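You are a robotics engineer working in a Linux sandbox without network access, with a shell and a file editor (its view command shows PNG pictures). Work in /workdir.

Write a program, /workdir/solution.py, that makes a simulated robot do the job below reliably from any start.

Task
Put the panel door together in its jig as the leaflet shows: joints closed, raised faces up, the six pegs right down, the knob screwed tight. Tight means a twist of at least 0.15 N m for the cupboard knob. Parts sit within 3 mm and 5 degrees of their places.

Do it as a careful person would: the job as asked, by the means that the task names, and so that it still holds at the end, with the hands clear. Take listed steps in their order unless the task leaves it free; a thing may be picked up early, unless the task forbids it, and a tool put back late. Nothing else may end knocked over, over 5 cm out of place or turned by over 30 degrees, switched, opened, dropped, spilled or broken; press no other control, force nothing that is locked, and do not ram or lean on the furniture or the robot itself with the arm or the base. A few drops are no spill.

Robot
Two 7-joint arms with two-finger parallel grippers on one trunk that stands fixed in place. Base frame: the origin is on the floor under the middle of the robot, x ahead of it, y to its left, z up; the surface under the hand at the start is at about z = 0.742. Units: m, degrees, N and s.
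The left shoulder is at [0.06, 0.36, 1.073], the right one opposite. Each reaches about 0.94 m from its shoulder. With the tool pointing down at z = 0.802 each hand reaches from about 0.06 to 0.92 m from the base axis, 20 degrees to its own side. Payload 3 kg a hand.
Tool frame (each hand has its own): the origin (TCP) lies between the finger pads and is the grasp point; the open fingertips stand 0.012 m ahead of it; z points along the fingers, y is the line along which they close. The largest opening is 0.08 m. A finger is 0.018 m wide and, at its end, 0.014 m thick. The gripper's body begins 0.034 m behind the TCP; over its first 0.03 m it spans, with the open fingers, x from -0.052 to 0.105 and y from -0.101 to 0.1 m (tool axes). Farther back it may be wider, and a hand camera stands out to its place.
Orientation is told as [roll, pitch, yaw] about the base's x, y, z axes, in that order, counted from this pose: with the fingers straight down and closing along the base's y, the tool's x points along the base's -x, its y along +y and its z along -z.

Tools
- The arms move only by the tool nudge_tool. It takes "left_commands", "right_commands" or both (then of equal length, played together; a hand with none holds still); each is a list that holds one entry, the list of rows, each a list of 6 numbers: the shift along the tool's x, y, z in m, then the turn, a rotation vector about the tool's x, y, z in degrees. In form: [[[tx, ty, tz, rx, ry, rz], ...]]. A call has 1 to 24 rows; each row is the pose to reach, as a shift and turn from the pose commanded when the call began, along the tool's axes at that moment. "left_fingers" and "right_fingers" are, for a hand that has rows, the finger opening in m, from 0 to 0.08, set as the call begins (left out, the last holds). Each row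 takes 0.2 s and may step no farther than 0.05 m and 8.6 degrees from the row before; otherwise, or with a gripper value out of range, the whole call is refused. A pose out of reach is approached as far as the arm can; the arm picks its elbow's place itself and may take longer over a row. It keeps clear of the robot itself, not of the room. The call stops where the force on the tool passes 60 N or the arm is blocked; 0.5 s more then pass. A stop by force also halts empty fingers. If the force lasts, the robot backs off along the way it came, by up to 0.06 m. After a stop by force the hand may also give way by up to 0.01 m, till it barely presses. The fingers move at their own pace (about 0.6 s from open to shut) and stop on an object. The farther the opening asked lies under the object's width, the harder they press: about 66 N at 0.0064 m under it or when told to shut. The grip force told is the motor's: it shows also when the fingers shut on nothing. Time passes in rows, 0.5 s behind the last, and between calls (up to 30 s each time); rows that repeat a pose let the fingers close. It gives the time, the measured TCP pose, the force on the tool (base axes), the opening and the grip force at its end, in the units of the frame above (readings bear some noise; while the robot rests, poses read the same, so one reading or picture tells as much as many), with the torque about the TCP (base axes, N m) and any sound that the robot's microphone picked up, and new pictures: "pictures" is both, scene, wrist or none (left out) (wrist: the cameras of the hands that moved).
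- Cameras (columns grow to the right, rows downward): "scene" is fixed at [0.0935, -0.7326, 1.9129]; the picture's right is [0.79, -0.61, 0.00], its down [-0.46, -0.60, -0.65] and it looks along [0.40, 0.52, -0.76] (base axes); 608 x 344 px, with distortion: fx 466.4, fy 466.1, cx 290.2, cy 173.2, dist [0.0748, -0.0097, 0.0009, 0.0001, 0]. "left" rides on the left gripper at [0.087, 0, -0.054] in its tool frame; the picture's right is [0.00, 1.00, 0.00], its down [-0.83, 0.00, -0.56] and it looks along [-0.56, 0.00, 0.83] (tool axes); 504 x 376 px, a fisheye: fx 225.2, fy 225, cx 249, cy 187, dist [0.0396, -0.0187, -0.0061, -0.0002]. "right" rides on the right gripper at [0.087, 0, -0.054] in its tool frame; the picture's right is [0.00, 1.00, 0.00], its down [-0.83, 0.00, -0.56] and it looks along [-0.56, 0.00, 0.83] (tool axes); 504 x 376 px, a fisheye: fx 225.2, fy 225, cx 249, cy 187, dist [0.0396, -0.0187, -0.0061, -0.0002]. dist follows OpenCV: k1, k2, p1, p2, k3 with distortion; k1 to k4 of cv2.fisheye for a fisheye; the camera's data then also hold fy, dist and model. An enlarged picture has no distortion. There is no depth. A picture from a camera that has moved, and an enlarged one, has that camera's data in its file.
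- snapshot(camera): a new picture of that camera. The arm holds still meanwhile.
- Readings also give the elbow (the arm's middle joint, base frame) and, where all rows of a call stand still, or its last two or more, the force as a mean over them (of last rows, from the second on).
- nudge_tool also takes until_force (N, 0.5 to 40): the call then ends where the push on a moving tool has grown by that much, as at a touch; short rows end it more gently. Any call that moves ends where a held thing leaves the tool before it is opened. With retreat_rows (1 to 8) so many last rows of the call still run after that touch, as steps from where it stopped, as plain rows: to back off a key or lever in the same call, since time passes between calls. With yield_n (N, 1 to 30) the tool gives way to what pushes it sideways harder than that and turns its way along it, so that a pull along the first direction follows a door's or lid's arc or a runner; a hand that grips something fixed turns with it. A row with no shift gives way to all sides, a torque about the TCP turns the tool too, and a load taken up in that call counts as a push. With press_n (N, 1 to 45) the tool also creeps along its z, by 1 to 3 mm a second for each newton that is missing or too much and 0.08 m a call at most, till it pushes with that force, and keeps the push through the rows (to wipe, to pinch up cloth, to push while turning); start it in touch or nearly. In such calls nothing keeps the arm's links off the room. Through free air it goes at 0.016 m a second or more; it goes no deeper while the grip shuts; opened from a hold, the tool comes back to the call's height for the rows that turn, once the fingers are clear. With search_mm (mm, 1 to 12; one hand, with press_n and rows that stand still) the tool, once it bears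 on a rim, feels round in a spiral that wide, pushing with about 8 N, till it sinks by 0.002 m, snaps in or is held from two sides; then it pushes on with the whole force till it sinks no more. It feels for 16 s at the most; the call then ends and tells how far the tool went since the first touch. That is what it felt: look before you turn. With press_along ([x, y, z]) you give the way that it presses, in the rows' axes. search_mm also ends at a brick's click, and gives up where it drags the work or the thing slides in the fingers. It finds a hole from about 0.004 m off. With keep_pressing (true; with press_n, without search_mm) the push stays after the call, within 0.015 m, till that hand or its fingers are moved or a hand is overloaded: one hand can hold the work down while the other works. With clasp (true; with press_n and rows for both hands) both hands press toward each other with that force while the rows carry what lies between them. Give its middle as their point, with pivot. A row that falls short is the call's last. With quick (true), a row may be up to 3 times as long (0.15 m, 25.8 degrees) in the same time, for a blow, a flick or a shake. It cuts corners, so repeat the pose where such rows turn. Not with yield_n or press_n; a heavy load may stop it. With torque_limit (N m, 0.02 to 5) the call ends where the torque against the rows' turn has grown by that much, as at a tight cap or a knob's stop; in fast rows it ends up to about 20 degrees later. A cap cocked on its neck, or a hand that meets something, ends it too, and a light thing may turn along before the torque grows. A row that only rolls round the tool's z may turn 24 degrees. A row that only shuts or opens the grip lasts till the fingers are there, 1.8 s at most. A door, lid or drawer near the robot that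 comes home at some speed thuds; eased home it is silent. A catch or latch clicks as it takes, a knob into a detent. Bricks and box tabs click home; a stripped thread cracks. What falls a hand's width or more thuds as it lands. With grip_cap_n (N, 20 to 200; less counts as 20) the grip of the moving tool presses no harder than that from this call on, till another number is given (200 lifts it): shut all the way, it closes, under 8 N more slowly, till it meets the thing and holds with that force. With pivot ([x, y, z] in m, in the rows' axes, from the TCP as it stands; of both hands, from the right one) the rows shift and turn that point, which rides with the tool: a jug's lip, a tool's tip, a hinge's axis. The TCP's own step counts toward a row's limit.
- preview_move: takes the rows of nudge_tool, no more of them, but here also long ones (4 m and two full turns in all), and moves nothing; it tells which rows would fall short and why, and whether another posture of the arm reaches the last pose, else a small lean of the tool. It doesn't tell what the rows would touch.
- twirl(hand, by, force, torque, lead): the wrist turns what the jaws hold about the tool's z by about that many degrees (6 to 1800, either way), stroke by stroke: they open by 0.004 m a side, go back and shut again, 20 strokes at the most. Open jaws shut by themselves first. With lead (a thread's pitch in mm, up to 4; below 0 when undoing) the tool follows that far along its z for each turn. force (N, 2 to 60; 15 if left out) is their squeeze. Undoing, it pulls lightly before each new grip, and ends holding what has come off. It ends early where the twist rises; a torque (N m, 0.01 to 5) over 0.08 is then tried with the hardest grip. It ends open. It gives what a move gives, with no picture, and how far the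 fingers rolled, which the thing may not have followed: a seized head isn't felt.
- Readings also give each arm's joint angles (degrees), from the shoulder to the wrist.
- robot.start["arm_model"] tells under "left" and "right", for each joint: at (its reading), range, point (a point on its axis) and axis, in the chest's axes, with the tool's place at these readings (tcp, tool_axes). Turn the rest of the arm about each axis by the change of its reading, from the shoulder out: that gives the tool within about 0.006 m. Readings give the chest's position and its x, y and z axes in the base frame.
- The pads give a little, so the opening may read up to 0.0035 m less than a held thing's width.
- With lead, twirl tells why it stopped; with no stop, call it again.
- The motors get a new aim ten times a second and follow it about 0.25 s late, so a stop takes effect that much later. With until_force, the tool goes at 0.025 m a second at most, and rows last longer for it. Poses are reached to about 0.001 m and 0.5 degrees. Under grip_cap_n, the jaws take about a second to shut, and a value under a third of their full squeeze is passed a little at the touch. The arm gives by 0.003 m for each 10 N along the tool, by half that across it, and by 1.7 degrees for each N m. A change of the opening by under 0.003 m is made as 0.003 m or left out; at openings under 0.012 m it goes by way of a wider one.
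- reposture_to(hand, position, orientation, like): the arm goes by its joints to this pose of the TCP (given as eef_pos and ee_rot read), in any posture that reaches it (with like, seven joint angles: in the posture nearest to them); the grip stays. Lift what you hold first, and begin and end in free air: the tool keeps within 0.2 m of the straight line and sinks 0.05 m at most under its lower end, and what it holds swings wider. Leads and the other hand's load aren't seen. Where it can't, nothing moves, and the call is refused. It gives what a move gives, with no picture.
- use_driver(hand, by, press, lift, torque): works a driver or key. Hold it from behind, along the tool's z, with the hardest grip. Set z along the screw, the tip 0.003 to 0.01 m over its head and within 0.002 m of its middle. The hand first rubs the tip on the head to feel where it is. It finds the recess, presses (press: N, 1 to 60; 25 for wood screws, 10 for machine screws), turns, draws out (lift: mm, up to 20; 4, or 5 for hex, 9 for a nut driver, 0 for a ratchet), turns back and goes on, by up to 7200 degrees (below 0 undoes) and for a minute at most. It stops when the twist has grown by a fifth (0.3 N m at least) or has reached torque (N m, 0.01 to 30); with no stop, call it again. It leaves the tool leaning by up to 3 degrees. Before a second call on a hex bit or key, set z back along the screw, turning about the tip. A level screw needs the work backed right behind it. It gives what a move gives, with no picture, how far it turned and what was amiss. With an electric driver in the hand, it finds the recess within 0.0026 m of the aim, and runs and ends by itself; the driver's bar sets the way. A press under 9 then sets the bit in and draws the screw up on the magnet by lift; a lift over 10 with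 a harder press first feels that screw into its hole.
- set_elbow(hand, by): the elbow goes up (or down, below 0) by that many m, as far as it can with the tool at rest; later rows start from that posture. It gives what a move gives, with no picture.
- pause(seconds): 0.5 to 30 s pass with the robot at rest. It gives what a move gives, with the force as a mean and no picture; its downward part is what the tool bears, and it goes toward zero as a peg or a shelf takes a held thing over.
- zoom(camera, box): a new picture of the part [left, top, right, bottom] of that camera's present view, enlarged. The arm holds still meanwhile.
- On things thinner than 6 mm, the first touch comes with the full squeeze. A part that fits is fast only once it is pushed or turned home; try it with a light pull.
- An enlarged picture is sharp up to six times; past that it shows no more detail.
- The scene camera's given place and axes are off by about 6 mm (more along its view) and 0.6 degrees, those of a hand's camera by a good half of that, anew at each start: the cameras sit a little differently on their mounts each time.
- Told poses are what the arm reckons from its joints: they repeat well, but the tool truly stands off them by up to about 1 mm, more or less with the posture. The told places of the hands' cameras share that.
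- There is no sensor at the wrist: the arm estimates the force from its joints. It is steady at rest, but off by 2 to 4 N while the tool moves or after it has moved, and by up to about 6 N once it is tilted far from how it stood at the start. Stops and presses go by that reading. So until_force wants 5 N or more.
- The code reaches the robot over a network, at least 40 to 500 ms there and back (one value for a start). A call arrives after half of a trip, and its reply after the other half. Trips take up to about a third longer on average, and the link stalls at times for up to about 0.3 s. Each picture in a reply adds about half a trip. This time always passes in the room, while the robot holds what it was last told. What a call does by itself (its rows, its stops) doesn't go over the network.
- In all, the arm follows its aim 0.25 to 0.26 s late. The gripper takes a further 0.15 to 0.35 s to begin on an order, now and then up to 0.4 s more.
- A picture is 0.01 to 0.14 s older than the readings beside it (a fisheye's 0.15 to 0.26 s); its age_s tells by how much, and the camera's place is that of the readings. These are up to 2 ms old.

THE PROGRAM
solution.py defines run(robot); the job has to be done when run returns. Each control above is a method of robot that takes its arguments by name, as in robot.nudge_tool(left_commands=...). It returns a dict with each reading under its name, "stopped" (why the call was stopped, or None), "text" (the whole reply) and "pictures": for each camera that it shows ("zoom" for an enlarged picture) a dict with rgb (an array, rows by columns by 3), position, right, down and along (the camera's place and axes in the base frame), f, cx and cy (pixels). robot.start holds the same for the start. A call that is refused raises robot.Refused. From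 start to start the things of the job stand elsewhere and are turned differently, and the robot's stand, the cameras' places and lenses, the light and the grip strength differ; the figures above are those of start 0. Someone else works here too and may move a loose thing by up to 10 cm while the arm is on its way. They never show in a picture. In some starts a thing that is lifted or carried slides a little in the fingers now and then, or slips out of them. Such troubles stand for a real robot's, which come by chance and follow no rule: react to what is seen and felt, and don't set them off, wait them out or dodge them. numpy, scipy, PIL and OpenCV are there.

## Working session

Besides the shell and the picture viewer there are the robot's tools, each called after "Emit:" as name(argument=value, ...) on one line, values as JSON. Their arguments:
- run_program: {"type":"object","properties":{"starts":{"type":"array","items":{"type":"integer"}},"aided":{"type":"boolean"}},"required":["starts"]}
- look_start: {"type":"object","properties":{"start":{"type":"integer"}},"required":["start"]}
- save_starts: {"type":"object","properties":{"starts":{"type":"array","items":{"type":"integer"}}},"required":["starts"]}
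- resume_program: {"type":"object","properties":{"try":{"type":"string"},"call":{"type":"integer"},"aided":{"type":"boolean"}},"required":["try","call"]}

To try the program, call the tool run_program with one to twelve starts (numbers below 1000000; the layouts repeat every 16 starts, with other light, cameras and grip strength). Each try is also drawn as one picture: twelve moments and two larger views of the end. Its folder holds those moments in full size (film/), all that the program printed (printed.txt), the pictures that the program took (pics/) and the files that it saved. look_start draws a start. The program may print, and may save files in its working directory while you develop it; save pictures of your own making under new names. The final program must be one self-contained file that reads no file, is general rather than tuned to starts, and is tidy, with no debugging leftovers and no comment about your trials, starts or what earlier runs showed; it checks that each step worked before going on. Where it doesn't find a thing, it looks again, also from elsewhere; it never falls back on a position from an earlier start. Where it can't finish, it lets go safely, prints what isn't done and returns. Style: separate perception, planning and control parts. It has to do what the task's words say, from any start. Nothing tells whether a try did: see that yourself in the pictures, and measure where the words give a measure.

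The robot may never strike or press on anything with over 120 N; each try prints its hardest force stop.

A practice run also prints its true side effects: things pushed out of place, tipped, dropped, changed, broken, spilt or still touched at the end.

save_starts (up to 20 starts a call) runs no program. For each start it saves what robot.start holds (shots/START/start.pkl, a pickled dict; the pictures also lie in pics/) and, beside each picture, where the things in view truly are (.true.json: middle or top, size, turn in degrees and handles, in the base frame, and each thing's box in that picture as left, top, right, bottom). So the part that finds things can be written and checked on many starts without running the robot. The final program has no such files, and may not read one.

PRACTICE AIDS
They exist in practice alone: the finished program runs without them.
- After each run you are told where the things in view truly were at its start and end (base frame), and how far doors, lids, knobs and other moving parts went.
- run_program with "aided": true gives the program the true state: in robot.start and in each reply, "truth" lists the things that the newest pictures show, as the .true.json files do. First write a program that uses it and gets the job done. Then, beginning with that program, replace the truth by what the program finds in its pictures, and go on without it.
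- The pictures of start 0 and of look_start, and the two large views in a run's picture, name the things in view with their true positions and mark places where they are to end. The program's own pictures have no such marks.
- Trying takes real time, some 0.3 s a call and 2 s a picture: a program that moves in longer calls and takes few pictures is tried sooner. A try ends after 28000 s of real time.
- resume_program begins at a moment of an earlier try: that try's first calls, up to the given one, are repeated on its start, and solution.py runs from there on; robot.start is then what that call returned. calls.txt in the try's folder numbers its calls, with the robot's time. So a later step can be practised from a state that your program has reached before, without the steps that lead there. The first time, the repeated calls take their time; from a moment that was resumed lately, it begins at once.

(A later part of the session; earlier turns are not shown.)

```bash
cd /workdir && ls && wc -l src/*.py && cat src/d_bench.py
```

```text
base0.py
build.py
camlib.py
collect.py
crop.py
data
dev.py
e1.py
ed.py
exp_head.py
meas.py
mont.py
o1.txt
o2.txt
off.py
par.sh
pics
runs
rv.py
shots
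show.py
sim.py
sim2.py
sim3.py
solution.py
src
src_v1
src_v2
src_v3
start0
t1.py
t10.py
t11.py
t12.py
t13.py
t14.py
t15.py
t16.py
t17.py
t18.py
t19.py
t2.py
t20.py
t21.py
t22.py
t23.py
t24.py
t25.py
t3.py
t30.py
t31.py
t32.py
t33.py
t34.py
t35.py
t36.py
t37.py
t38.py
t39.py
t4.py
t5.py
t6.py
t7.py
t8.py
t9.py
x1.py
   397 src/a_model.py
   183 src/b_fit.py
   328 src/c_find.py
   208 src/d_bench.py
   395 src/e_plan.py
   226 src/f_control.py
   541 src/g_job.py
  2278 total
# ======================================================================================
# Perception: keeping track of the work
# ======================================================================================

HALF_TURN = frame(rotation=yawed(180))


def find_jig(views, level):
    """The jig, from the stile that lies in it with its slot toward the robot; None if unseen."""
    stiles = [stile for stile in find_plain_parts(views, level, [HINGE_STILE]) if stile.pose[0, 0] > 0.5]
    for stile in sorted(stiles, key=lambda stile: -stile.middle[0]):
        rival = best_fit(KNOB_STILE, [stile.pose], views, [], LEVEL)
        if stile.score > rival.score:
            return Jig(stile.pose @ inverse(HINGE_POSE))
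    return None


def calibrate(camera, target, views):
    """Finds how the camera sits from views all round a flat-lying part; tells how well that went."""
    results = []
    for offset in ((0, 0), (3, 3), (-3, 3), (3, -3), (-3, -3)):
        thing = Thing(target.shape, target.pose)
        camera.correction = np.array([*offset, 0, 0, 0, 0]) * MM
        fit([thing], views, [], 0.3 * LEVEL, (10 * MM, 8 * MM, 6 * MM), camera)
        fit([thing], views, [], LEVEL, (4 * MM, 3 * MM, 2 * MM, MM, MM), camera)
        scores = [support(thing, [view], []) or 0.0 for view in views]
        results.append(((np.mean(scores) + min(scores)) / 2, camera.correction))
    score, camera.correction = max(results, key=lambda result: result[0])
    return score


def groove_evidence(rail, views, scene):
    """Above 0 if the views show the rail's one groove where its pose has it, below 0 if opposite."""
    evidence = 0.0
    for view, side in itertools.product(views, (-1, 1)):
        face = apply(rail.pose, np.array([[(x, 18 * side, z) for x in range(-50, 51, 5)]
                                          for z in (17, 16, 15, 12, 11, 10)]) * MM)
        facing = unit(view.eye - face[-1]) @ rail.pose[:3, 1] * side
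        pixels = view.project(face)
        seen = (facing > 0.5) & (np.linalg.norm(pixels[0] - pixels[-1], axis=1) > 5)
        seen &= view.shows(face[-1], [other for other in scene if other is not rail]) & view.contains(pixels[0])
        if seen.sum() > 8:
            brightness = view.colours(pixels[:, seen]).mean((1, 2))
            evidence -= side * np.clip((0.93 - brightness[3:].mean() / brightness[:3].mean()) / 0.07, -1, 1)
    return evidence


class Bench:
    """What is known of the work: the jig, the loose parts and the parts that are in their places."""

    def __init__(self, jig):
        self.jig = jig
        self.hinge = Thing(HINGE_STILE, jig.pose @ HINGE_POSE)
        self.leaflet = Thing(LEAFLET_BOUNDS, jig.pose @ LEAFLET_POSE)
        self.loose = []
        self.fitted = {}
        self.failed_holds = []
        self.searched = []
        self.tries = Counter()

    def scene(self, *without):
        things = [*self.jig.fixtures, self.leaflet, self.hinge, *self.fitted.values(), *self.loose]
        return [thing for thing in things if thing not in without]

    def open_places(self):
        """The places still to be filled in the leaflet's first unfinished step."""
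        steps = ([place for place in step if place not in self.fitted] for step in LEAFLET_STEPS)
        return next(filter(None, steps), [])

    def missing(self):
        needed = Counter(place.shape for place in PLACES if place not in self.fitted)
        return list((needed - Counter(thing.shape for thing in self.loose)).elements())

    def refit_jig(self, views):
        fit([self.hinge], best_views(views, self.hinge.middle, 12), [], LEVEL, np.array([10, 8, 5, 3, 2, 1]) * MM)
        self.jig = Jig(self.hinge.pose @ inverse(HINGE_POSE))
        return support(self.hinge, views, []) or 0.0

    def find_leaflet(self, views):
        poses = [self.jig.at(0, y) @ LEAFLET_POSE for y in sorted(range(-96, 97, 12), key=abs)]
        leaflet = best_fit(LEAFLET, poses, [view for view in views if view.fisheye], [], FLAT)
        if leaflet.score > 0.4:
            self.leaflet = leaflet

    def refine_camera(self, camera, views):
        """Improves the camera's calibration with all parts that lie flat."""
        things = [Thing(thing.shape, thing.pose) for thing in [self.hinge, *self.loose]
                  if thing.shape not in TURNED and thing.tilt < 0.1]
        fit(things, [view for view in views if view.camera is camera], things, LEVEL, np.array([4, 3, 2, 1, 1]) * MM, camera)

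    def refit(self, thing, views, *held):
        """Measures a thing again where it is thought to be; tells whether it is there."""
        trial = Thing(thing.shape, thing.pose)
        scene = self.scene(thing) + list(held)
        fit([trial], views, scene, FLAT, (5 * MM, 3 * MM, 2 * MM, MM))
        thing.score = support(trial, views, scene) or 0.0
        if thing.score > LIKELY:
            thing.pose = trial.pose
        return thing.score > LIKELY

    def stile_of(self, place):
        return self.hinge if place.x > 0 else self.fitted[STILE_PLACE]

    def seat(self, place):
        """The place of a peg or knob, as it lies on its stile."""
        origin = HINGE_POSE[0, 3] / MM if place.x > 0 else STILE_PLACE.x
        return self.stile_of(place).pose @ frame(np.array([place.x - origin, place.y, place.z]) * MM)

    def refit_height(self, thing, place, views):
        """Measures how high a peg or knob stands over its seat; None if it is not there."""
        starts = [shifted(self.seat(place), UP * height * MM) for height in (0, 4, 8)]
        seen = best_fit(thing.shape, starts, views, self.scene(thing), FREE * [0.01, 0.01, 1, 0, 0, 0])
        if seen.score < LIKELY:
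            return None
        thing.pose = seen.pose
        return (seen.pose - self.seat(place))[2, 3]

    def follow_door(self, views):
        """Once it is pegged the door slides as a whole; tells whether both its stiles were made out."""
        stile = self.fitted[STILE_PLACE]
        starts = [stile.pose @ frame([x * MM, y * MM, 0]) for x in (0, -7, 7) for y in (0, -7, 7)]
        seen = best_fit(KNOB_STILE, starts, views, self.scene(stile), FLAT)
        if seen.score < LIKELY:
            return False
        door = Jig(seen.pose @ frame([-STILE_PLACE.x * MM, 0, 0]))
        self.hinge.pose = door.pose @ HINGE_POSE
        for place, thing in self.fitted.items():
            thing.pose = door.at(place.x, place.y, place.z, place.yaw)
        return self.refit(stile, views) and self.refit(self.hinge, views)

    def follow_board(self, views):
        """The board may slide under a push, and takes all that lies on it along."""
        if self.refit(self.hinge, views):
            jig = Jig(self.hinge.pose @ inverse(HINGE_POSE))
            for thing in [*self.loose, *self.fitted.values()]:
                thing.pose = jig.pose @ inverse(self.jig.pose) @ thing.pose
            self.jig = jig

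    def in_plain_view(self, thing, view):
        steep = unit(view.eye - thing.middle)[2] > 0.62
        upper = thing.cloud[thing.cloud[:, 2] > thing.middle[2]]
        return steep and view.shows(upper, self.scene(thing)).mean() > 0.7

    def check(self, views, *without):
        """Forgets the loose things that the views should show and don't, and gives them.

        A thing that was missed once, and then found at the same spot, is only hard to see.
        """
        gone = []
        for thing in self.loose:
            if thing not in without and all(np.linalg.norm(thing.middle - spot) > 5 * MM for spot in self.searched):
                showing = [view for view in views if self.in_plain_view(thing, view)]
                score = support(thing, showing, self.scene())
                if score is not None and score < 0.3 and not self.refit(thing, showing) and thing.score < 0.3:
                    gone.append(thing)
        self.loose = [thing for thing in self.loose if thing not in gone]
        self.searched += [thing.middle for thing in gone]
        return gone

    def poses_half_way(self, place):
        """The poses in which a part may have been left on its way into this place."""
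        if place.shape not in TURNED:
            return [self.jig.at(x, place.y, yaw=place.yaw) for x in range(place.x, place.start, -9)]
        upright = [shifted(self.seat(place), UP * height * MM) for height in (0, 6, 13)]
        return upright + [upright[-1] @ frame(rotation=yawed(yaw) @ turn([0, lean * DEG, 0]))
                          for yaw in range(0, 360, 30) for lean in (16, 33)]

    def find_half_way(self, views):
        """Looks for missing parts where they were being put in, since the door partly hides them there."""
        for place in self.open_places():
            if self.tries[place] and place.shape in self.missing():
                freedom = FREE if place.shape in TURNED else FLAT
                thing = best_fit(place.shape, self.poses_half_way(place), views, self.scene(), freedom)
                if thing.score > SURE and thing.pose[2, 3] > self.jig.level - 3 * MM:
                    thing.sides_known = True
                    self.admit(thing)

    def find_missing(self, views):
        """Adds the missing parts that the views show to the loose ones, and gives them."""
        count = len(self.loose)
        self.find_half_way(views)
        self.loose += find_flat_parts(views, self.jig, [s for s in self.missing() if s not in TURNED], self.scene())
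        if PEG in self.missing() and all(place in self.fitted for place in PANEL_PLACES):
            self.admit(find_peg_on_panels(views, self.jig, self.scene()))
        self.loose += find_turned_parts(views, self.jig, [s for s in self.missing() if s in TURNED], self.scene())
        for thing in self.loose:
            self.find_groove(thing, views)
        return self.loose[count:]

    def admit(self, thing):
        if thing and thing.shape in self.missing() and not overlaps(thing, self.loose):
            self.loose.append(thing)

    def find_groove(self, rail, views):
        if not rail.sides_known and rail.tilt < 45:
            evidence = groove_evidence(rail, views, self.scene())
            rail.sides_known = abs(evidence) > 0.7
            if evidence < 0:
                rail.pose = rail.pose @ HALF_TURN


def refit_in_hand(thing, tool, views, scene):
    """The held thing as it is seen. One camera cannot tell its distance, so it is taken to have slid downward."""
    freedom = np.kron(np.eye(2), yawed(heading(tool[:3, 1]) - 90)) * [0.1 * MM, 0.2 * MM, MM, DEG, 0, 0]
    seen = best_fit(thing.shape, [shifted(thing.pose, -UP * slide * MM) for slide in (0, 4, 8, -4)], views, scene, freedom)
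    return seen if seen.score > SURE else thing
```

```bash
cd /workdir && cat src/b_fit.py && cat rv.py && cat ed.py
```

```text
# ======================================================================================
# Perception: cameras, and fitting shapes to the edges in their pictures
# ======================================================================================

FREE = np.diag([10 * MM] * 3 + [15 * DEG] * 3)
LEVEL = FREE * [1, 1, 1, 0, 0, 1]
FLAT = FREE * [1, 1, 0, 0, 0, 1]
MOUNT_PLAY = np.array([3 * MM, 3 * MM, 6 * MM, 0.35 * DEG, 0.35 * DEG, 0.35 * DEG])


class Camera:
    """A hand camera: how it sits on its mount, against how it is said to sit."""

    def __init__(self):
        self.correction = np.zeros(6)


class View:
    """One picture, with the camera and the hand as they stood when it was taken."""

    def __init__(self, picture, camera, tool, opening):
        left, _, right = np.linalg.svd(np.array([picture[k] for k in ("right", "down", "along")], float).T)
        self.told = frame(picture["position"], left @ right)
        self.camera = camera
        self.rgb = cv2.GaussianBlur(np.asarray(picture["rgb"], np.float32), (0, 0), 0.6)
        self.size = np.array(self.rgb.shape[1::-1])
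        self.focal = np.array([picture["f"], picture.get("fy", picture["f"])], float)
        self.centre = np.array([picture["cx"], picture["cy"]], float) - 0.5
        self.fisheye = list(picture["dist"]) if picture.get("model") == "fisheye" else None
        self.hand = [Thing(fingers_shape(opening + 4 * MM), tool), Thing(PALM, tool)]

    @property
    def pose(self):
        return self.told @ frame(self.camera.correction[:3], turn(self.camera.correction[3:]))

    @property
    def eye(self):
        return apply(self.told, self.camera.correction[:3])

    def project(self, points):
        return self.project_local(apply(inverse(self.pose), points))

    def project_local(self, local):
        if self.fisheye is None:
            return local[..., :2] / np.maximum(local[..., 2:], 1e-4) * self.focal + self.centre
        radius = np.hypot(local[..., 0], local[..., 1]) + 1e-12
        theta = np.arctan2(radius, local[..., 2])
        bent = theta * np.polyval([*self.fisheye[::-1], 1], theta ** 2)
        bent = np.where(theta < 1.05, bent, 5.0)
        return local[..., :2] * (bent / radius)[..., None] * self.focal + self.centre

    def colours(self, pixels):
        pixels = np.clip(pixels, -9, 9000).astype(np.float32)
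        return cv2.remap(self.rgb, pixels, None, cv2.INTER_LINEAR, borderMode=cv2.BORDER_REPLICATE)

    def contains(self, pixels, border=3):
        return ((pixels > border) & (pixels < self.size - 1 - border)).all(-1)

    def shows(self, points, scene=()):
        """Which points are in the picture and hidden neither by the hand nor by the scene."""
        shown = self.contains(self.project(points))
        eye = self.eye
        for other, margin in [(part, 3 * MM) for part in self.hand] + [(thing, 0.0) for thing in scene]:
            offset = np.cross(unit(points - eye), other.middle - eye)
            test = np.flatnonzero(shown & (np.linalg.norm(offset, axis=1) < other.shape.radius + margin))
            if len(test):
                back = inverse(other.pose)
                shown[test] = ~other.shape.hides(apply(back, points[test]), apply(back, eye), margin)
        return shown


def contrast(change):
    """How striking a relative change of colour is; changes of hue count more than shading."""
    shade = change.mean(-1, keepdims=True)
    return np.sqrt(shade[..., 0] ** 2 + 2 * ((change - shade) ** 2).sum(-1))


def saturated(strength, half=0.1):
    return strength ** 2 / (strength ** 2 + half ** 2)


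class EdgeScan:
    """Scan lines laid across a thing's predicted edges in one view, and the edges on them."""

    BINS = np.arange(-12, 13)

    def __init__(self, view, thing, scene, reach):
        points, tangents, numbers = thing.shape.edges_from(apply(inverse(thing.pose), view.eye))
        points, tangents = apply(thing.pose, points), tangents @ thing.pose[:3, :3].T
        keep = view.shows(points, [other for other in scene if other is not thing])
        self.view, self.points, self.numbers = view, points[keep], numbers[keep]
        self.outline = self.numbers < thing.shape.outline_count
        if thing.toppled and thing.shape not in TURNED:
            self.outline = (np.abs(tangents[keep, 2]) < 0.5) & (self.points[:, 2] > thing.middle[2] + 7 * MM)
        self.sides = {number for number in set(self.numbers[self.outline]) if keep[numbers == number].mean() > 0.3}
        if keep.any():
            self._scan(tangents[keep], reach)

    def _scan(self, tangents, reach):
        probes = self.view.project(self.points[:, None] + np.vstack([np.zeros(3), np.eye(3) * 1e-5]))
        pixels, slope = probes[:, 0], (probes[:, 1:] - probes[:, :1]) / 1e-5
        along = np.einsum("ni,nij->nj", tangents, slope)
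        normals = unit(along)[:, ::-1] * [1, -1]
        gradient = np.einsum("nij,nj->ni", slope, normals)
        scale = np.linalg.norm(gradient, axis=1)
        step = np.maximum(reach * scale / 10, 0.7)
        grid = pixels[:, None] + self.BINS[:, None] * (step[:, None] * normals)[:, None]
        profile = sum(self.view.colours(grid + k * MM * along[:, None]) for k in (-1, -0.5, 0, 0.5, 1)) / 5
        before, after = profile[:, :-4] + profile[:, 1:-3], profile[:, 3:-1] + profile[:, 4:]
        strength = contrast((after - before) / (2 * profile.mean(1, keepdims=True) + 20))
        a, b, c = strength[:, :-2], strength[:, 1:-1], strength[:, 2:]
        metres_per_bin = (step / scale)[:, None]
        self.peaks = np.where((b > a) & (b >= c), b, 0)
        self.offsets = (self.BINS[3:-3] + np.clip((c - a) / (2 * np.maximum(2 * b - a - c, 1e-9)), -1, 1)) * metres_per_bin
        self.directions = gradient / scale[:, None]
        self.noise = np.hypot(0.35 / scale, 0.15 * MM)

    def match(self, expected, spread):
        """Offset and strength of the likeliest edge on each line."""
        spread = np.maximum(spread, 2 * self.noise)[:, None]
        merit = saturated(self.peaks, 0.25) * np.exp(-0.5 * ((self.offsets - expected[:, None]) / spread) ** 2)
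        best = np.arange(len(merit)), merit.argmax(1)
        return self.offsets[best], self.peaks[best]

    def motion(self, centre):
        """How the edges move across the lines per shift of the thing and turn about centre."""
        return np.hstack([self.directions, np.cross(self.points - centre, self.directions)])


def fit(things, views, scene, freedom, reaches=(4 * MM, 2 * MM, MM), camera=None):
    """Moves the things (and corrects the camera, if given) till their edges meet those seen.

    The columns of freedom are the shifts and turns that a thing may make, at their likely size.
    """
    count = 6 * len(things) + 6
    total = np.zeros(count)
    if camera:
        total[-6:] = camera.correction / MOUNT_PLAY
    for reach in reaches:
        terms = []
        for (index, thing), view in itertools.product(enumerate(things), views):
            scan = EdgeScan(view, thing, scene, 1.5 * reach)
            if len(scan.points):
                mount = -scan.motion(view.eye) @ np.kron(np.eye(2), view.told[:3, :3]) * MOUNT_PLAY
                jacobian = np.hstack([scan.motion(thing.middle) @ freedom, mount * (view.camera is camera)])
                terms.append((scan, jacobian, np.r_[6 * index:6 * index + 6, count - 6:count]))
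        change = np.zeros(count)
        for spread in reach * np.array([0.8, 0.6, 0.45, 0.3]):
            normal, pull = np.eye(count), -(total + change)
            for scan, jacobian, slots in terms:
                expected = jacobian @ change[slots]
                offset, strength = scan.match(expected, spread)
                miss = offset - expected
                weight = saturated(strength) * np.where(scan.outline, 1, 0.25) / scan.noise ** 2
                weight /= (1 + (miss / np.maximum(1.5 * spread, 2 * scan.noise)) ** 2) ** 2
                normal[np.ix_(slots, slots)] += jacobian.T @ (jacobian * weight[:, None])
                pull[slots] += jacobian.T @ (weight * miss)
            change += np.linalg.solve(normal, pull)
        total += change
        for thing, twist in zip(things, change[:-6].reshape(-1, 6) @ freedom.T):
            thing.pose = shifted(turned_about(thing.pose, thing.middle, twist[3:]), twist[:3])
        if camera:
            camera.correction = total[-6:] * MOUNT_PLAY


def support(thing, views, scene):
    """From 0 to 1, how well the pictures bear out all sides of the outline; None if unseen."""
    found, weights, numbers, sides = [], [], [], set()
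    for view in views:
        scan = EdgeScan(view, thing, scene, 2 * MM)
        if scan.sides:
            offset, strength = scan.match(np.zeros(len(scan.points)), 0.5 * MM)
            found.append((saturated(strength) * np.exp(-(offset / (0.4 * MM + 2 * scan.noise)) ** 4))[scan.outline])
            weights.append(scan.noise[scan.outline] ** -2)
            numbers.append(scan.numbers[scan.outline])
            sides |= scan.sides
    if sum(map(len, found)) < 10:
        return None
    found, weights, numbers = map(np.concatenate, (found, weights, numbers))
    scores = sorted(np.average(found[numbers == side], weights=weights[numbers == side]) for side in sides)
    return float(np.average(found, weights=weights) + np.mean(scores[:max(1, len(scores) // 3)])) / 2


exec(open('/workdir/off.py').read())
SH={x.name:x for x in (*STILES,*RAILS,*PANELS,*MUNTINS,*TURNED)}
def stream(f):
    with open(f,'rb') as fh:
        while True:
            try: yield pickle.load(fh)
            except EOFError: return
def rdir(r): return glob.glob(f'/workdir/runs/{r}*')[0]
def views(r,lo=0,hi=1e9):
    out={}
    for n,side,p,pose,op,corr in stream(rdir(r)+'/views.pkl'):
        if lo<=n<=hi:
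            p['rgb']=cv2.imdecode(p['rgb'],1)[...,::-1]; c=Camera(); c.correction=corr; out[n]=View(p,c,pose,op); out[n].side=side
    return out
def states(r): return dict(stream(rdir(r)+'/states.pkl'))
def bench_at(r,n):
    S=states(r); st=S[max(k for k in S if k<=n)]
    def mk(d):
        t=Thing(SH[d[0]],d[1]); t.sides_known=d[2]; return t
    b=Bench(Jig(st['jig'])); b.hinge.pose=st['hinge']; b.loose=[mk(d) for d in st['loose']]; b.fitted={PLACES[i]:mk(d) for i,d in st['fitted'].items()}
    if st.get('leaflet',(0,))[0]: b.leaflet=Thing(LEAFLET,st['leaflet'][1])
    return b
ST=pickle.load(open('/workdir/shots/0/start.pkl','rb')); RS=[Reach(h,ST) for h in('left','right')]
def sub(f,a,b,cnt=1):
    f='/workdir/src/'+f if not f.startswith('/') else f
    s=open(f).read(); assert a in s,(f,a); open(f,'w').write(s.replace(a,b,cnt))
def between(f,a,b,new):
    f='/workdir/src/'+f if not f.startswith('/') else f
    s=open(f).read(); i=s.index(a); j=s.index(b,i) if b else len(s); open(f,'w').write(s[:i]+new+s[j:])
A,B,C,D,E,F,G='a_model.py b_fit.py c_find.py d_bench.py e_plan.py f_control.py g_job.py'.split(); DEV='/workdir/dev.py'
```

```bash
cd /workdir && cat src/g_job.py
```

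```text
# ======================================================================================
# The job
# ======================================================================================

ROUGH_BOARD_LEVEL = 0.754
PEG_STARTED = 8 * MM
TIGHT = 0.24
MOST_ACTIONS = 30
MOST_SETBACKS = 8


class Scout:
    """Moves the cameras about to find the jig and the parts."""

    def __init__(self, hands):
        self.hands = hands
        self.believed = []

    def take_stock(self):
        hands = self.hands
        bench = hands.bench = Bench(self.seek_jig())
        orbits = [view for arm in list(hands.arms) for view in self.calibrate(arm)]
        views = self.survey()
        if bench.refit_jig(views) < LIKELY:
            raise Setback("the hinge stile cannot be made out")
        bench.loose = find_flat_parts(views, bench.jig, [s for s in bench.missing() if s not in TURNED], bench.scene())
        for arm in hands.arms:
            bench.refine_camera(arm.camera, views + orbits)
        bench.refit_jig(views)
        bench.find_leaflet(views)
        bench.loose = []
        bench.find_missing(views)
        return bench

    def seek_jig(self):
        for x, y in itertools.product((0.75, 0.6, 0.85), (0.1, 0.3, -0.1, -0.3)):
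            point = np.array([x, y, ROUGH_BOARD_LEVEL])
            jig = find_jig(self.hands.look_at(point, 0.36, 0.25, 20, self.hands.nearest_first(point)), ROUGH_BOARD_LEVEL)
            if jig:
                return jig
        raise Unfinished("the jig with the hinge stile is nowhere to be seen")

    def orbit(self, arm, thing):
        return list(plan_orbit(arm.reach, arm.lens, self.hands.room, thing.middle))

    def calibrate(self, arm):
        """Calibrates the arm's camera on a part that lies flat on the board, and gives the views."""
        jig = self.hands.bench.jig
        for y in (280, 100, 380, 200, 0):
            views = self.hands.look_at(jig.at(-150, y * arm.reach.sign)[:3, 3], 0.3, 0.2, arms=[arm])
            parts = [part for part in find_plain_parts(views, jig.level, RAILS + PANELS + MUNTINS)
                     if jig.board.distance(part.cloud).max() < 40 * MM and len(self.orbit(arm, part)) == len(ORBIT)]
            if parts:
                target = max(parts, key=lambda part: part.score + part.shape.radius - 0.5 * arm.short_of(part.pose))
                views = [self.hands.go(arm.reach, pose).look(target.middle, 0.1) for pose in self.orbit(arm, target)]
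                if calibrate(arm.camera, target, [enlarged for _, enlarged in views]) > SURE:
                    return sum(views, [])
                arm.camera.correction = np.zeros(6)
        raise Setback(f"the {arm.side} camera cannot be calibrated")

    def survey(self, shift=0):
        """Views of the whole board and its surroundings."""
        views = []
        for arm in list(self.hands.arms):
            stations = [(-215, 80), (-215, 260), (-215, 440), (-15, 440), (-15, 260), (-15, 80)]
            for x, y in stations:
                point = self.hands.bench.jig.at(x + shift, (y + shift) * arm.reach.sign)[:3, 3]
                views += self.hands.look_at(point, 0.27, 0.15, arms=[arm])
        return views

    def look_round(self, point):
        jig, views = self.hands.bench.jig, []
        point = np.array([*point[:2], jig.level])
        for x, y in ((-60, 70), (50, 50), (50, -50), (-60, -70)):
            station = point + (x * jig.inward + y * jig.leftward) * MM
            views += self.hands.look_at(station, 0.24, 0.14, arms=self.hands.nearest_first(point))
        return views

    def find_again(self, points):
        """Looks for the missing parts round these points, and then all over the board.

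        Doubtful finds count only if nothing better turns up, and less so where one was believed before.
        """
        bench, doubtful = self.hands.bench, []
        searches = [(self.look_round, point) for point in points] + [(self.survey, shift) for shift in (30, -30)]
        for search, where in searches:
            if bench.missing():
                views = search(where)
                bench.check(views)
                doubtful += [thing for thing in bench.find_missing(views) if thing.score < SURE]
                bench.loose = [thing for thing in bench.loose if thing not in doubtful]
        for thing in doubtful:
            thing.score -= 0.1 * sum(np.linalg.norm(thing.middle - spot) < 25 * MM for spot in self.believed)
        for thing in sorted(doubtful, key=lambda thing: -thing.score):
            bench.admit(thing)
        self.believed += [thing.middle for thing in doubtful if thing in bench.loose]

    def find_groove(self, rail):
        for side in (90, -90, 60, -60, 120, -120):
            if not rail.sides_known:
                views = self.hands.look_at(rail.middle, 0.2, 0.09, 45, yaws=[heading(rail.pose[:3, 0]) + side])
                if views:
                    self.confirm(rail, views)
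                    self.hands.bench.find_groove(rail, views)
        if not rail.sides_known:
            raise Setback("the groove of an end rail cannot be made out")

    def confirm(self, thing, views):
        """Makes sure that the thing and all else in the views lie where they are thought to."""
        bench = self.hands.bench
        gone = bench.check(views, thing)
        if not bench.refit(thing, views):
            bench.loose.remove(thing)
            gone.append(thing)
        if gone:
            self.find_again([lost.middle for lost in gone])
            raise Setback(f"the {gone[-1].shape.name} was not where it had been")


class Handler:
    """Takes, carries, sets down and pushes single things."""

    def __init__(self, hands, scout):
        self.hands, self.scout, self.bench = hands, scout, hands.bench

    def arrange(self, thing, goal, grasps=None):
        """Plans the thing's transfer to the goal, shifting it or its neighbours first if need be."""
        for _ in range(4):
            task = self.bench, self.hands.reaches, thing
            transfer = plan_transfer(*task, [goal], grasps)
            if transfer:
                return transfer
            relay = not hemmed_in(*task) and plan_relay(*task, goal, grasps)
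            if relay:
                self.move(relay)
            else:
                self.make_room(thing)
        raise Setback(f"the {thing.shape.name} cannot be brought to its place", thing)

    def make_room(self, thing):
        task = self.bench, self.hands.reaches, thing
        if transfer := plan_clearing(*task):
            self.move(transfer)
        elif shove := plan_shove(*task):
            self.push(shove)
        else:
            raise Setback(f"the {thing.shape.name} cannot be got at", thing)

    def park(self, thing):
        transfer = plan_parking(self.bench, self.hands.reaches, thing)
        if transfer:
            self.move(transfer)
        else:
            self.make_room(thing)

    def move(self, transfer):
        thing = transfer.thing
        self.grip(transfer)
        self.set_down(transfer)
        if thing.tilt > 1 and thing.shape not in TURNED:
            self.bench.loose.remove(thing)
            self.scout.find_again([thing.middle])

    def straddle(self, transfer):
        """Looks at the thing once more and lowers the open fingers round it; gives the tool's pose."""
        thing = transfer.thing
        arm = self.hands.go(transfer.reach, shifted(thing.pose @ transfer.grasp.pose, UP * HOVER), transfer.opening)
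        self.scout.confirm(thing, arm.look(thing.middle, thing.shape.radius + 15 * MM))
        tool = thing.pose @ transfer.grasp.pose
        arm.glide(backed_off(tool, 25 * MM if thing.shape in TURNED else 40 * MM))
        to_the_floor = 3 * MM if thing.shape is PEG and thing.toppled else 0.0
        if arm.feel(shifted(tool, -UP * to_the_floor)) and arm.above(tool) > 3 * MM:
            self.bench.failed_holds.append(tool)
            raise Setback(f"the fingers met something beside the {thing.shape.name}", thing)
        return tool

    def grip(self, transfer):
        thing, tool, arm = transfer.thing, self.straddle(transfer), self.hands.arm
        arm.set_fingers(0.0)
        if not -4.5 * MM < arm.opening - transfer.grasp.width < 2.5 * MM:
            self.bench.failed_holds.append(tool)
            arm.set_fingers(transfer.opening)
            raise Setback(f"the fingers did not close on the {thing.shape.name}", thing)
        self.bench.loose.remove(thing)
        missed_by = apply(inverse(arm.pose), tool[:3, 3]) * [1, 0, 1]
        arm.load = Thing(thing.shape, shifted(inverse(transfer.grasp.pose), missed_by))
        arm.hold = Hold(tool, arm.opening, transfer.opening)

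    def bring(self, transfer, height):
        """Carries the load to this height over its goal; gives the tool's pose at the goal."""
        tool = transfer.goal @ transfer.grasp.pose
        self.hands.arm.step(UP * 25 * MM)
        self.hands.go(transfer.reach, shifted(tool, UP * height))
        return tool

    def look_at_load(self):
        """Measures how a peg or knob hangs in the fingers; gives the views."""
        arm = self.hands.arm
        views = arm.look(arm.held.middle - UP * 10 * MM, arm.load.shape.radius + 25 * MM)
        arm.load.pose = inverse(arm.pose) @ refit_in_hand(arm.held, arm.pose, views, self.bench.scene()).pose
        return views

    def set_down(self, transfer):
        tool, arm = self.bring(transfer, 27 * MM), self.hands.arm
        if transfer.thing.shape in TURNED and transfer.goal[2, 2] > 0.9:
            self.look_at_load()
            tool = transfer.goal @ inverse(arm.load.pose)
            arm.glide(shifted(tool, UP * 20 * MM))
        if arm.feel(shifted(tool, -UP * MM)) and arm.above(tool) > 9 * MM and transfer.thing.shape is PEG:
            arm.search_down(8, 4)
        if arm.above(tool) > 9 * MM:
            raise Setback(f"the {transfer.thing.shape.name} met something as it was set down")
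        self.let_go(transfer.thing, transfer.goal)

    def release(self):
        arm = self.hands.arm
        clearance, arm.load = 30 * MM if arm.hold.width < 10 * MM else 50 * MM, None
        arm.set_fingers(arm.hold.opening)
        arm.glide(backed_off(arm.aim, clearance))

    def let_go(self, thing, pose):
        thing.pose = pose
        self.bench.loose.append(thing)
        self.release()

    def put_back(self):
        """Returns what the hand holds to where it was taken from, where it has to be looked for anew."""
        arm = self.hands.arm
        self.hands.travel(arm, shifted(arm.hold.tool, UP * 35 * MM))
        if arm.feel(arm.hold.tool) and arm.above(arm.hold.tool) > 9 * MM and arm.load.shape is PEG:
            arm.search_down(8, 6)
        self.release()

    def push(self, push, overrun=0.0):
        """Pushes no harder than the loose board bears, in a few goes if the thing is stiff."""
        behind, end = (shifted(push.start, push.direction * distance) for distance in (-RUN_UP, push.length + overrun))
        arm = self.hands.go(push.reach, shifted(behind, UP * 45 * MM), push.opening)
        arm.glide(shifted(behind, UP * 25 * MM))
        if arm.feel(behind) and arm.above(behind) > 3 * MM:
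            raise Setback(f"the fingers met something behind the {push.thing.shape.name}", push.thing)
        for force in (7, 8, 9):
            if not arm.feel(end, force) or arm.short_of(end) < overrun + MM:
                break
        travelled = (arm.pose - push.start)[:3, 3] @ push.direction
        push.thing.pose = shifted(push.thing.pose, push.direction * np.clip(travelled, 0, push.length))
        arm.step(-push.direction * 6 * MM)
        arm.step(UP * 50 * MM)

    def recover(self, setback):
        """Frees the hand, takes it out of the way, and looks for what is in doubt."""
        arm = self.hands.arm
        spots = [arm.pose[:3, 3]]
        if setback.doubtful in self.bench.loose:
            self.bench.loose.remove(setback.doubtful)
            spots = [setback.doubtful.middle]
        self.hands.withdraw()
        if arm.load:
            self.put_back()
            spots.append(arm.hold.tool[:3, 3])
        self.scout.find_again(spots)


class Fitter:
    """Puts the door together, one place at a time, going by what is known of the bench."""

    def __init__(self, handler):
        self.handler = handler
        self.hands, self.scout, self.bench = handler.hands, handler.scout, handler.bench
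        self.pushes = Counter()
        self.square = False

    @property
    def jig(self):
        return self.bench.jig

    def advance(self):
        """Does the next thing that brings one of the open places nearer to being filled."""
        places = self.bench.open_places()
        pairs = [(place, thing) for place in places for thing in self.bench.loose if thing.shape is place.shape]
        if not pairs:
            raise Setback(f"no {places[0].shape.name} is in sight")
        place, thing = min(pairs, key=lambda pair: self.effort(*pair))
        if in_the_way := things_in_the_way(self.bench, place, thing):
            self.handler.park(in_the_way[0])
        elif place.shape is PEG:
            (self.press_peg if self.started(thing, place) else self.start_peg)(thing, place)
        elif place.shape is KNOB:
            (self.tighten_knob if self.started(thing, place) else self.start_knob)(thing, place)
        elif thing.toppled:
            self.handler.park(thing)
        elif not thing.sides_known:
            self.scout.find_groove(thing)
        else:
            (self.push_home if self.lined_up(thing, place) else self.line_up)(thing, place)

    def effort(self, place, thing):
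        distance = np.linalg.norm(thing.middle - self.jig.at(place.start or place.x, place.y)[:3, 3])
        if thing.shape is PEG:
            return distance + thing.toppled + 2 * PLACES.index(place)
        return distance + len(things_in_the_way(self.bench, place, thing))

    def record(self, thing, place):
        self.bench.loose.remove(thing)
        self.bench.fitted[place] = thing

    # ---------------------------------------------------------------- the flat parts

    def lane(self, place):
        """The y at which a flat part has to be slid in, going by the parts that take it."""
        if place.shape in RAILS:
            return place.y
        rails = [rail for rail in RAIL_PLACES if place.shape is KNOB_STILE or abs(rail.y - place.y) < 90]
        return place.y + np.mean([self.rail_end(self.bench.fitted[rail]) - rail.y for rail in rails])

    def rail_end(self, rail):
        ends = self.jig.local(apply(rail.pose, np.array([[-70, 0, 0], [70, 0, 0]]) * MM))
        return ends[ends[:, 0].argmin(), 1]

    def offset(self, thing, place):
        """How many millimetres a flat part is from its place along and across its lane, and how it is turned."""
        x, y, _ = self.jig.local(thing.pose[:3, 3])
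        yaw = heading(thing.pose[:3, 0]) - heading(self.jig.inward) - place.yaw
        return x - place.x, y - self.lane(place), wrapped(2 * yaw) / 2 if thing.shape.reversible else wrapped(yaw)

    def widest_gap(self, thing, place):
        along, _, yaw = self.offset(thing, place)
        return -along * MM + abs(yaw) * DEG * thing.shape.size[1] / 2

    def lined_up(self, thing, place):
        along, across, yaw = self.offset(thing, place)
        flat = thing.tilt < 1 and thing.pose[2, 3] < self.jig.level + 2 * MM
        slack = min(1 + 0.4 * self.bench.tries[place], 2.6)
        return flat and along > place.start - place.x - 6 and max(abs(across), abs(yaw)) < slack

    def inspect(self, thing, place):
        views = self.hands.look_at(self.jig.at(-85, 0.7 * place.y)[:3, 3], 0.25, 0.16)
        self.bench.follow_board(views)
        for rail in RAIL_PLACES:
            if rail in self.bench.fitted:
                self.bench.refit(self.bench.fitted[rail], views)
        self.scout.confirm(thing, views)

    def line_up(self, thing, place):
        """Sets the part down at the start of its lane; one that is stuck in the lane is drawn back first."""
        transfer = self.handler.arrange(thing, self.jig.at(place.start, self.lane(place), yaw=place.yaw))
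        self.handler.grip(transfer)
        along, across, _ = self.offset(thing, place)
        entered = place.x + along - place.start
        if self.bench.tries[place] and abs(across) < 6 and entered > 3:
            self.hands.arm.feel(shifted(self.hands.arm.aim, -self.jig.inward * entered * MM), 2 * TOUCH)
        self.handler.set_down(transfer)
        self.bench.tries[place] += 1
        self.inspect(thing, place)

    def push(self, thing, direction, length, opening, overrun):
        push = plan_push(self.bench, self.hands.reaches, thing, direction, length, opening)
        if push is None:
            raise Setback(f"there is no room to push the {thing.shape.name}", thing)
        self.handler.push(push, overrun)

    def push_home(self, thing, place):
        length = max(-self.offset(thing, place)[0], 0) * MM
        overrun = min(0.5 + self.pushes[place], 2.5) * MM if thing.shape in PANELS + MUNTINS else 2.5 * MM
        self.push(thing, self.jig.inward, length, pusher_opening(thing.shape), overrun)
        self.pushes[place] += 1
        self.inspect(thing, place)
        along, across, yaw = self.offset(thing, place)
        if self.widest_gap(thing, place) > 1.6 * MM or max(along, abs(across)) > 8 or abs(yaw) > 2.9:
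            raise Setback(f"the {thing.shape.name} did not go home")
        self.record(thing, place)

    # ---------------------------------------------------------------- the pegs and the knob

    def started(self, thing, place):
        return thing.tilt < 9 and np.linalg.norm((thing.pose - self.bench.seat(place))[:2, 3]) < 5 * MM

    def offer(self, thing, place, started, height, grasps=None):
        """Takes the thing and looks at it over its seat; gives its pose in that seat."""
        transfer = self.handler.arrange(thing, shifted(self.bench.seat(place), UP * started), grasps)
        self.handler.grip(transfer)
        self.handler.bring(transfer, height - started)
        self.bench.tries[place] += 1
        self.bench.refit(self.bench.stile_of(place), self.handler.look_at_load(), self.hands.arm.held)
        return frame(self.bench.seat(place)[:3, 3], transfer.goal[:3, :3])

    def start_peg(self, peg, place):
        """The camera tells the direction of the peg's tip; a touch beside the hole also tells its distance."""
        seated, arm = self.offer(peg, place, PEG_STARTED, 36 * MM), self.hands.arm
        for _ in range(3):
            tool = seated @ inverse(arm.load.pose)
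            arm.glide(shifted(tool, UP * 29 * MM))
            arm.feel(shifted(tool, UP * PEG_STARTED))
            touched = arm.above(tool)
            if touched > 28 * MM:
                break
            if touched > 13 * MM:
                arm.search_down(10, 4)
            if arm.above(tool) < max(13 * MM, touched - 8 * MM):
                return self.handler.let_go(peg, shifted(self.bench.seat(place), UP * PEG_STARTED))
            sight = arm.load.pose[:3, 3] - arm.lens
            lower = np.clip(touched - HINGE_STILE.height, -6 * MM, 6 * MM)
            arm.load.pose = shifted(arm.load.pose, -sight * lower / (arm.pose[2, :3] @ sight))
            arm.step(UP * 9 * MM)
        raise Setback("a peg did not find its hole")

    def press_peg(self, peg, place):
        """Presses the peg right down with the fingertips, which also tells how high it stands."""
        plan = plan_press(self.bench, self.hands.reaches, peg, self.bench.seat(place), self.hands.arm.pose)
        if plan is None:
            raise Setback("there is no room to press a peg")
        reach, down = plan
        arm = self.hands.go(reach, shifted(down, UP * 25 * MM))
        arm.set_fingers(0.0)
        if not arm.feel(shifted(down, -UP * 7 * MM)):
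            raise Setback("a peg is not in its hole", peg)
        for force in (20, 42):
            if arm.above(down) > 0.7 * MM:
                arm.press_down(force)
        proud = arm.above(down)
        peg.pose = shifted(self.bench.seat(place), UP * max(proud, 0))
        arm.step(UP * 25 * MM)
        if proud > 2.2 * MM:
            self.handler.park(peg)
            raise Setback("a peg does not go right down")
        self.record(peg, place)

    def start_knob(self, knob, place):
        """Sets the knob on its screw and gives it two turns. One that has caught sinks, or drags the door."""
        seated, arm = self.offer(knob, place, THREAD_LENGTH, 31 * MM, list(upright_grasps(KNOB, [0]))), self.hands.arm
        tool = seated @ inverse(arm.load.pose)
        arm.glide(shifted(tool, UP * 18 * MM))
        arm.feel(tool)
        if arm.above(tool) > THREAD_LENGTH + 1.7 * MM:
            touched = arm.pose
            arm.search_down(8, 4)
            if arm.above(touched) > -1.7 * MM and arm.short_of(touched) < 5.5 * MM:
                raise Setback("the knob did not find its screw")
            arm.feel(shifted(tool, UP * arm.above(tool)), 2 * TOUCH)
        elif arm.above(tool) < 2.5 * MM:
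            raise Setback("the knob came down beside its screw")
        arm.load = None
        self.turn_knob(arm.aim, 2)
        self.handler.let_go(knob, shifted(self.bench.seat(place), UP * (THREAD_LENGTH - 2 * THREAD_PITCH)))
        self.knob_height(knob, place)

    def turn_knob(self, tool, turns):
        """Tells whether the knob came tight within so many turns."""
        for _ in range(turns):
            self.hands.arm.feel(tool)
            if self.hands.arm.screw(THREAD_PITCH, TIGHT):
                return True
        return False

    def knob_height(self, knob, place):
        views = self.hands.look_at(knob.middle, 0.2, 0.1, 50)
        self.bench.follow_door(views)
        height = self.bench.refit_height(knob, place, views)
        if height is None:
            raise Setback("the knob is not on its screw", knob)
        return height

    def tighten_knob(self, knob, place):
        hold = plan_transfer(self.bench, self.hands.reaches, knob, [knob.pose], list(upright_grasps(KNOB, [0])))
        if hold is None:
            raise Setback("there is no room to turn the knob")
        tool = self.handler.straddle(hold)
        tight = self.turn_knob(shifted(tool, UP * ((self.bench.seat(place) - knob.pose)[2, 3] + MM)), 9)
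        self.hands.arm.step(UP * 40 * MM)
        if self.knob_height(knob, place) > 2 * MM or not tight:
            raise Setback("the knob does not come down tight")
        self.record(knob, place)

    # ---------------------------------------------------------------- the whole door

    def measure_door(self):
        """How far the knob stile has come away from its place, and how far it is racked to the left."""
        if not self.bench.follow_door(self.hands.look_at(self.jig.at(-58, 0)[:3, 3], 0.29, 0.2)):
            raise Setback("the door cannot be made out")
        stile = self.bench.fitted[STILE_PLACE]
        return self.widest_gap(stile, STILE_PLACE), apply(inverse(self.bench.hinge.pose), stile.pose[:3, 3])[1]

    def square_up(self):
        """Pegs and knob loosen and rack the door a little: pushes it square, shut and back against the fence."""
        stile = self.bench.fitted[STILE_PLACE]
        gap, rack = self.measure_door()
        if abs(rack) > 0.9 * MM:
            self.push(stile, -np.sign(rack) * self.jig.leftward, abs(rack), 0.0, 0.5 * MM)
        self.push(stile, self.jig.inward, max(gap, 0), pusher_opening(KNOB_STILE), 3.5 * MM)
        gap, rack = self.measure_door()
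        self.square = max(gap, abs(rack)) < 1.6 * MM
        if not self.square:
            raise Setback("the door does not sit shut and square in its jig")


def persist(action, done, recover):
    """Repeats the action till it is done, recovering from setbacks."""
    setbacks, pending = [], None
    for _ in range(MOST_ACTIONS):
        try:
            if pending:
                recover(pending)
                pending = None
            action()
        except Setback as setback:
            pending = setback
            setbacks.append(setback)
        if done():
            return
        if len(setbacks) == MOST_SETBACKS:
            break
    raise Unfinished(setbacks[-1] if setbacks else "no headway is being made")


def assemble(hands):
    scout = Scout(hands)
    persist(scout.take_stock, lambda: hands.bench and hands.bench.loose, lambda setback: hands.withdraw())
    handler = Handler(hands, scout)
    fitter = Fitter(handler)
    try:
        for count in range(len(PLACES)):
            persist(fitter.advance, lambda: len(hands.bench.fitted) > count, handler.recover)
        persist(fitter.square_up, lambda: fitter.square, handler.recover)
    finally:
        if hands.arm.load:
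            hands.withdraw()
            handler.put_back()


def run(robot):
    hands = Hands(robot)
    try:
        assemble(hands)
        print("The door is together.")
    except (Unfinished, Setback) as reason:
        left = Counter(place.shape.name for place in PLACES if not hands.bench or place not in hands.bench.fitted)
        print(f"Stopped because {reason}. Parts not fitted:", ", ".join(f"{n} x {name}" for name, n in left.items()) or "none")
    try:
        hands.withdraw()
        hands.rest(hands.arm)
    except Setback as reason:
        print(f"The hands may not be clear: {reason}.")
```

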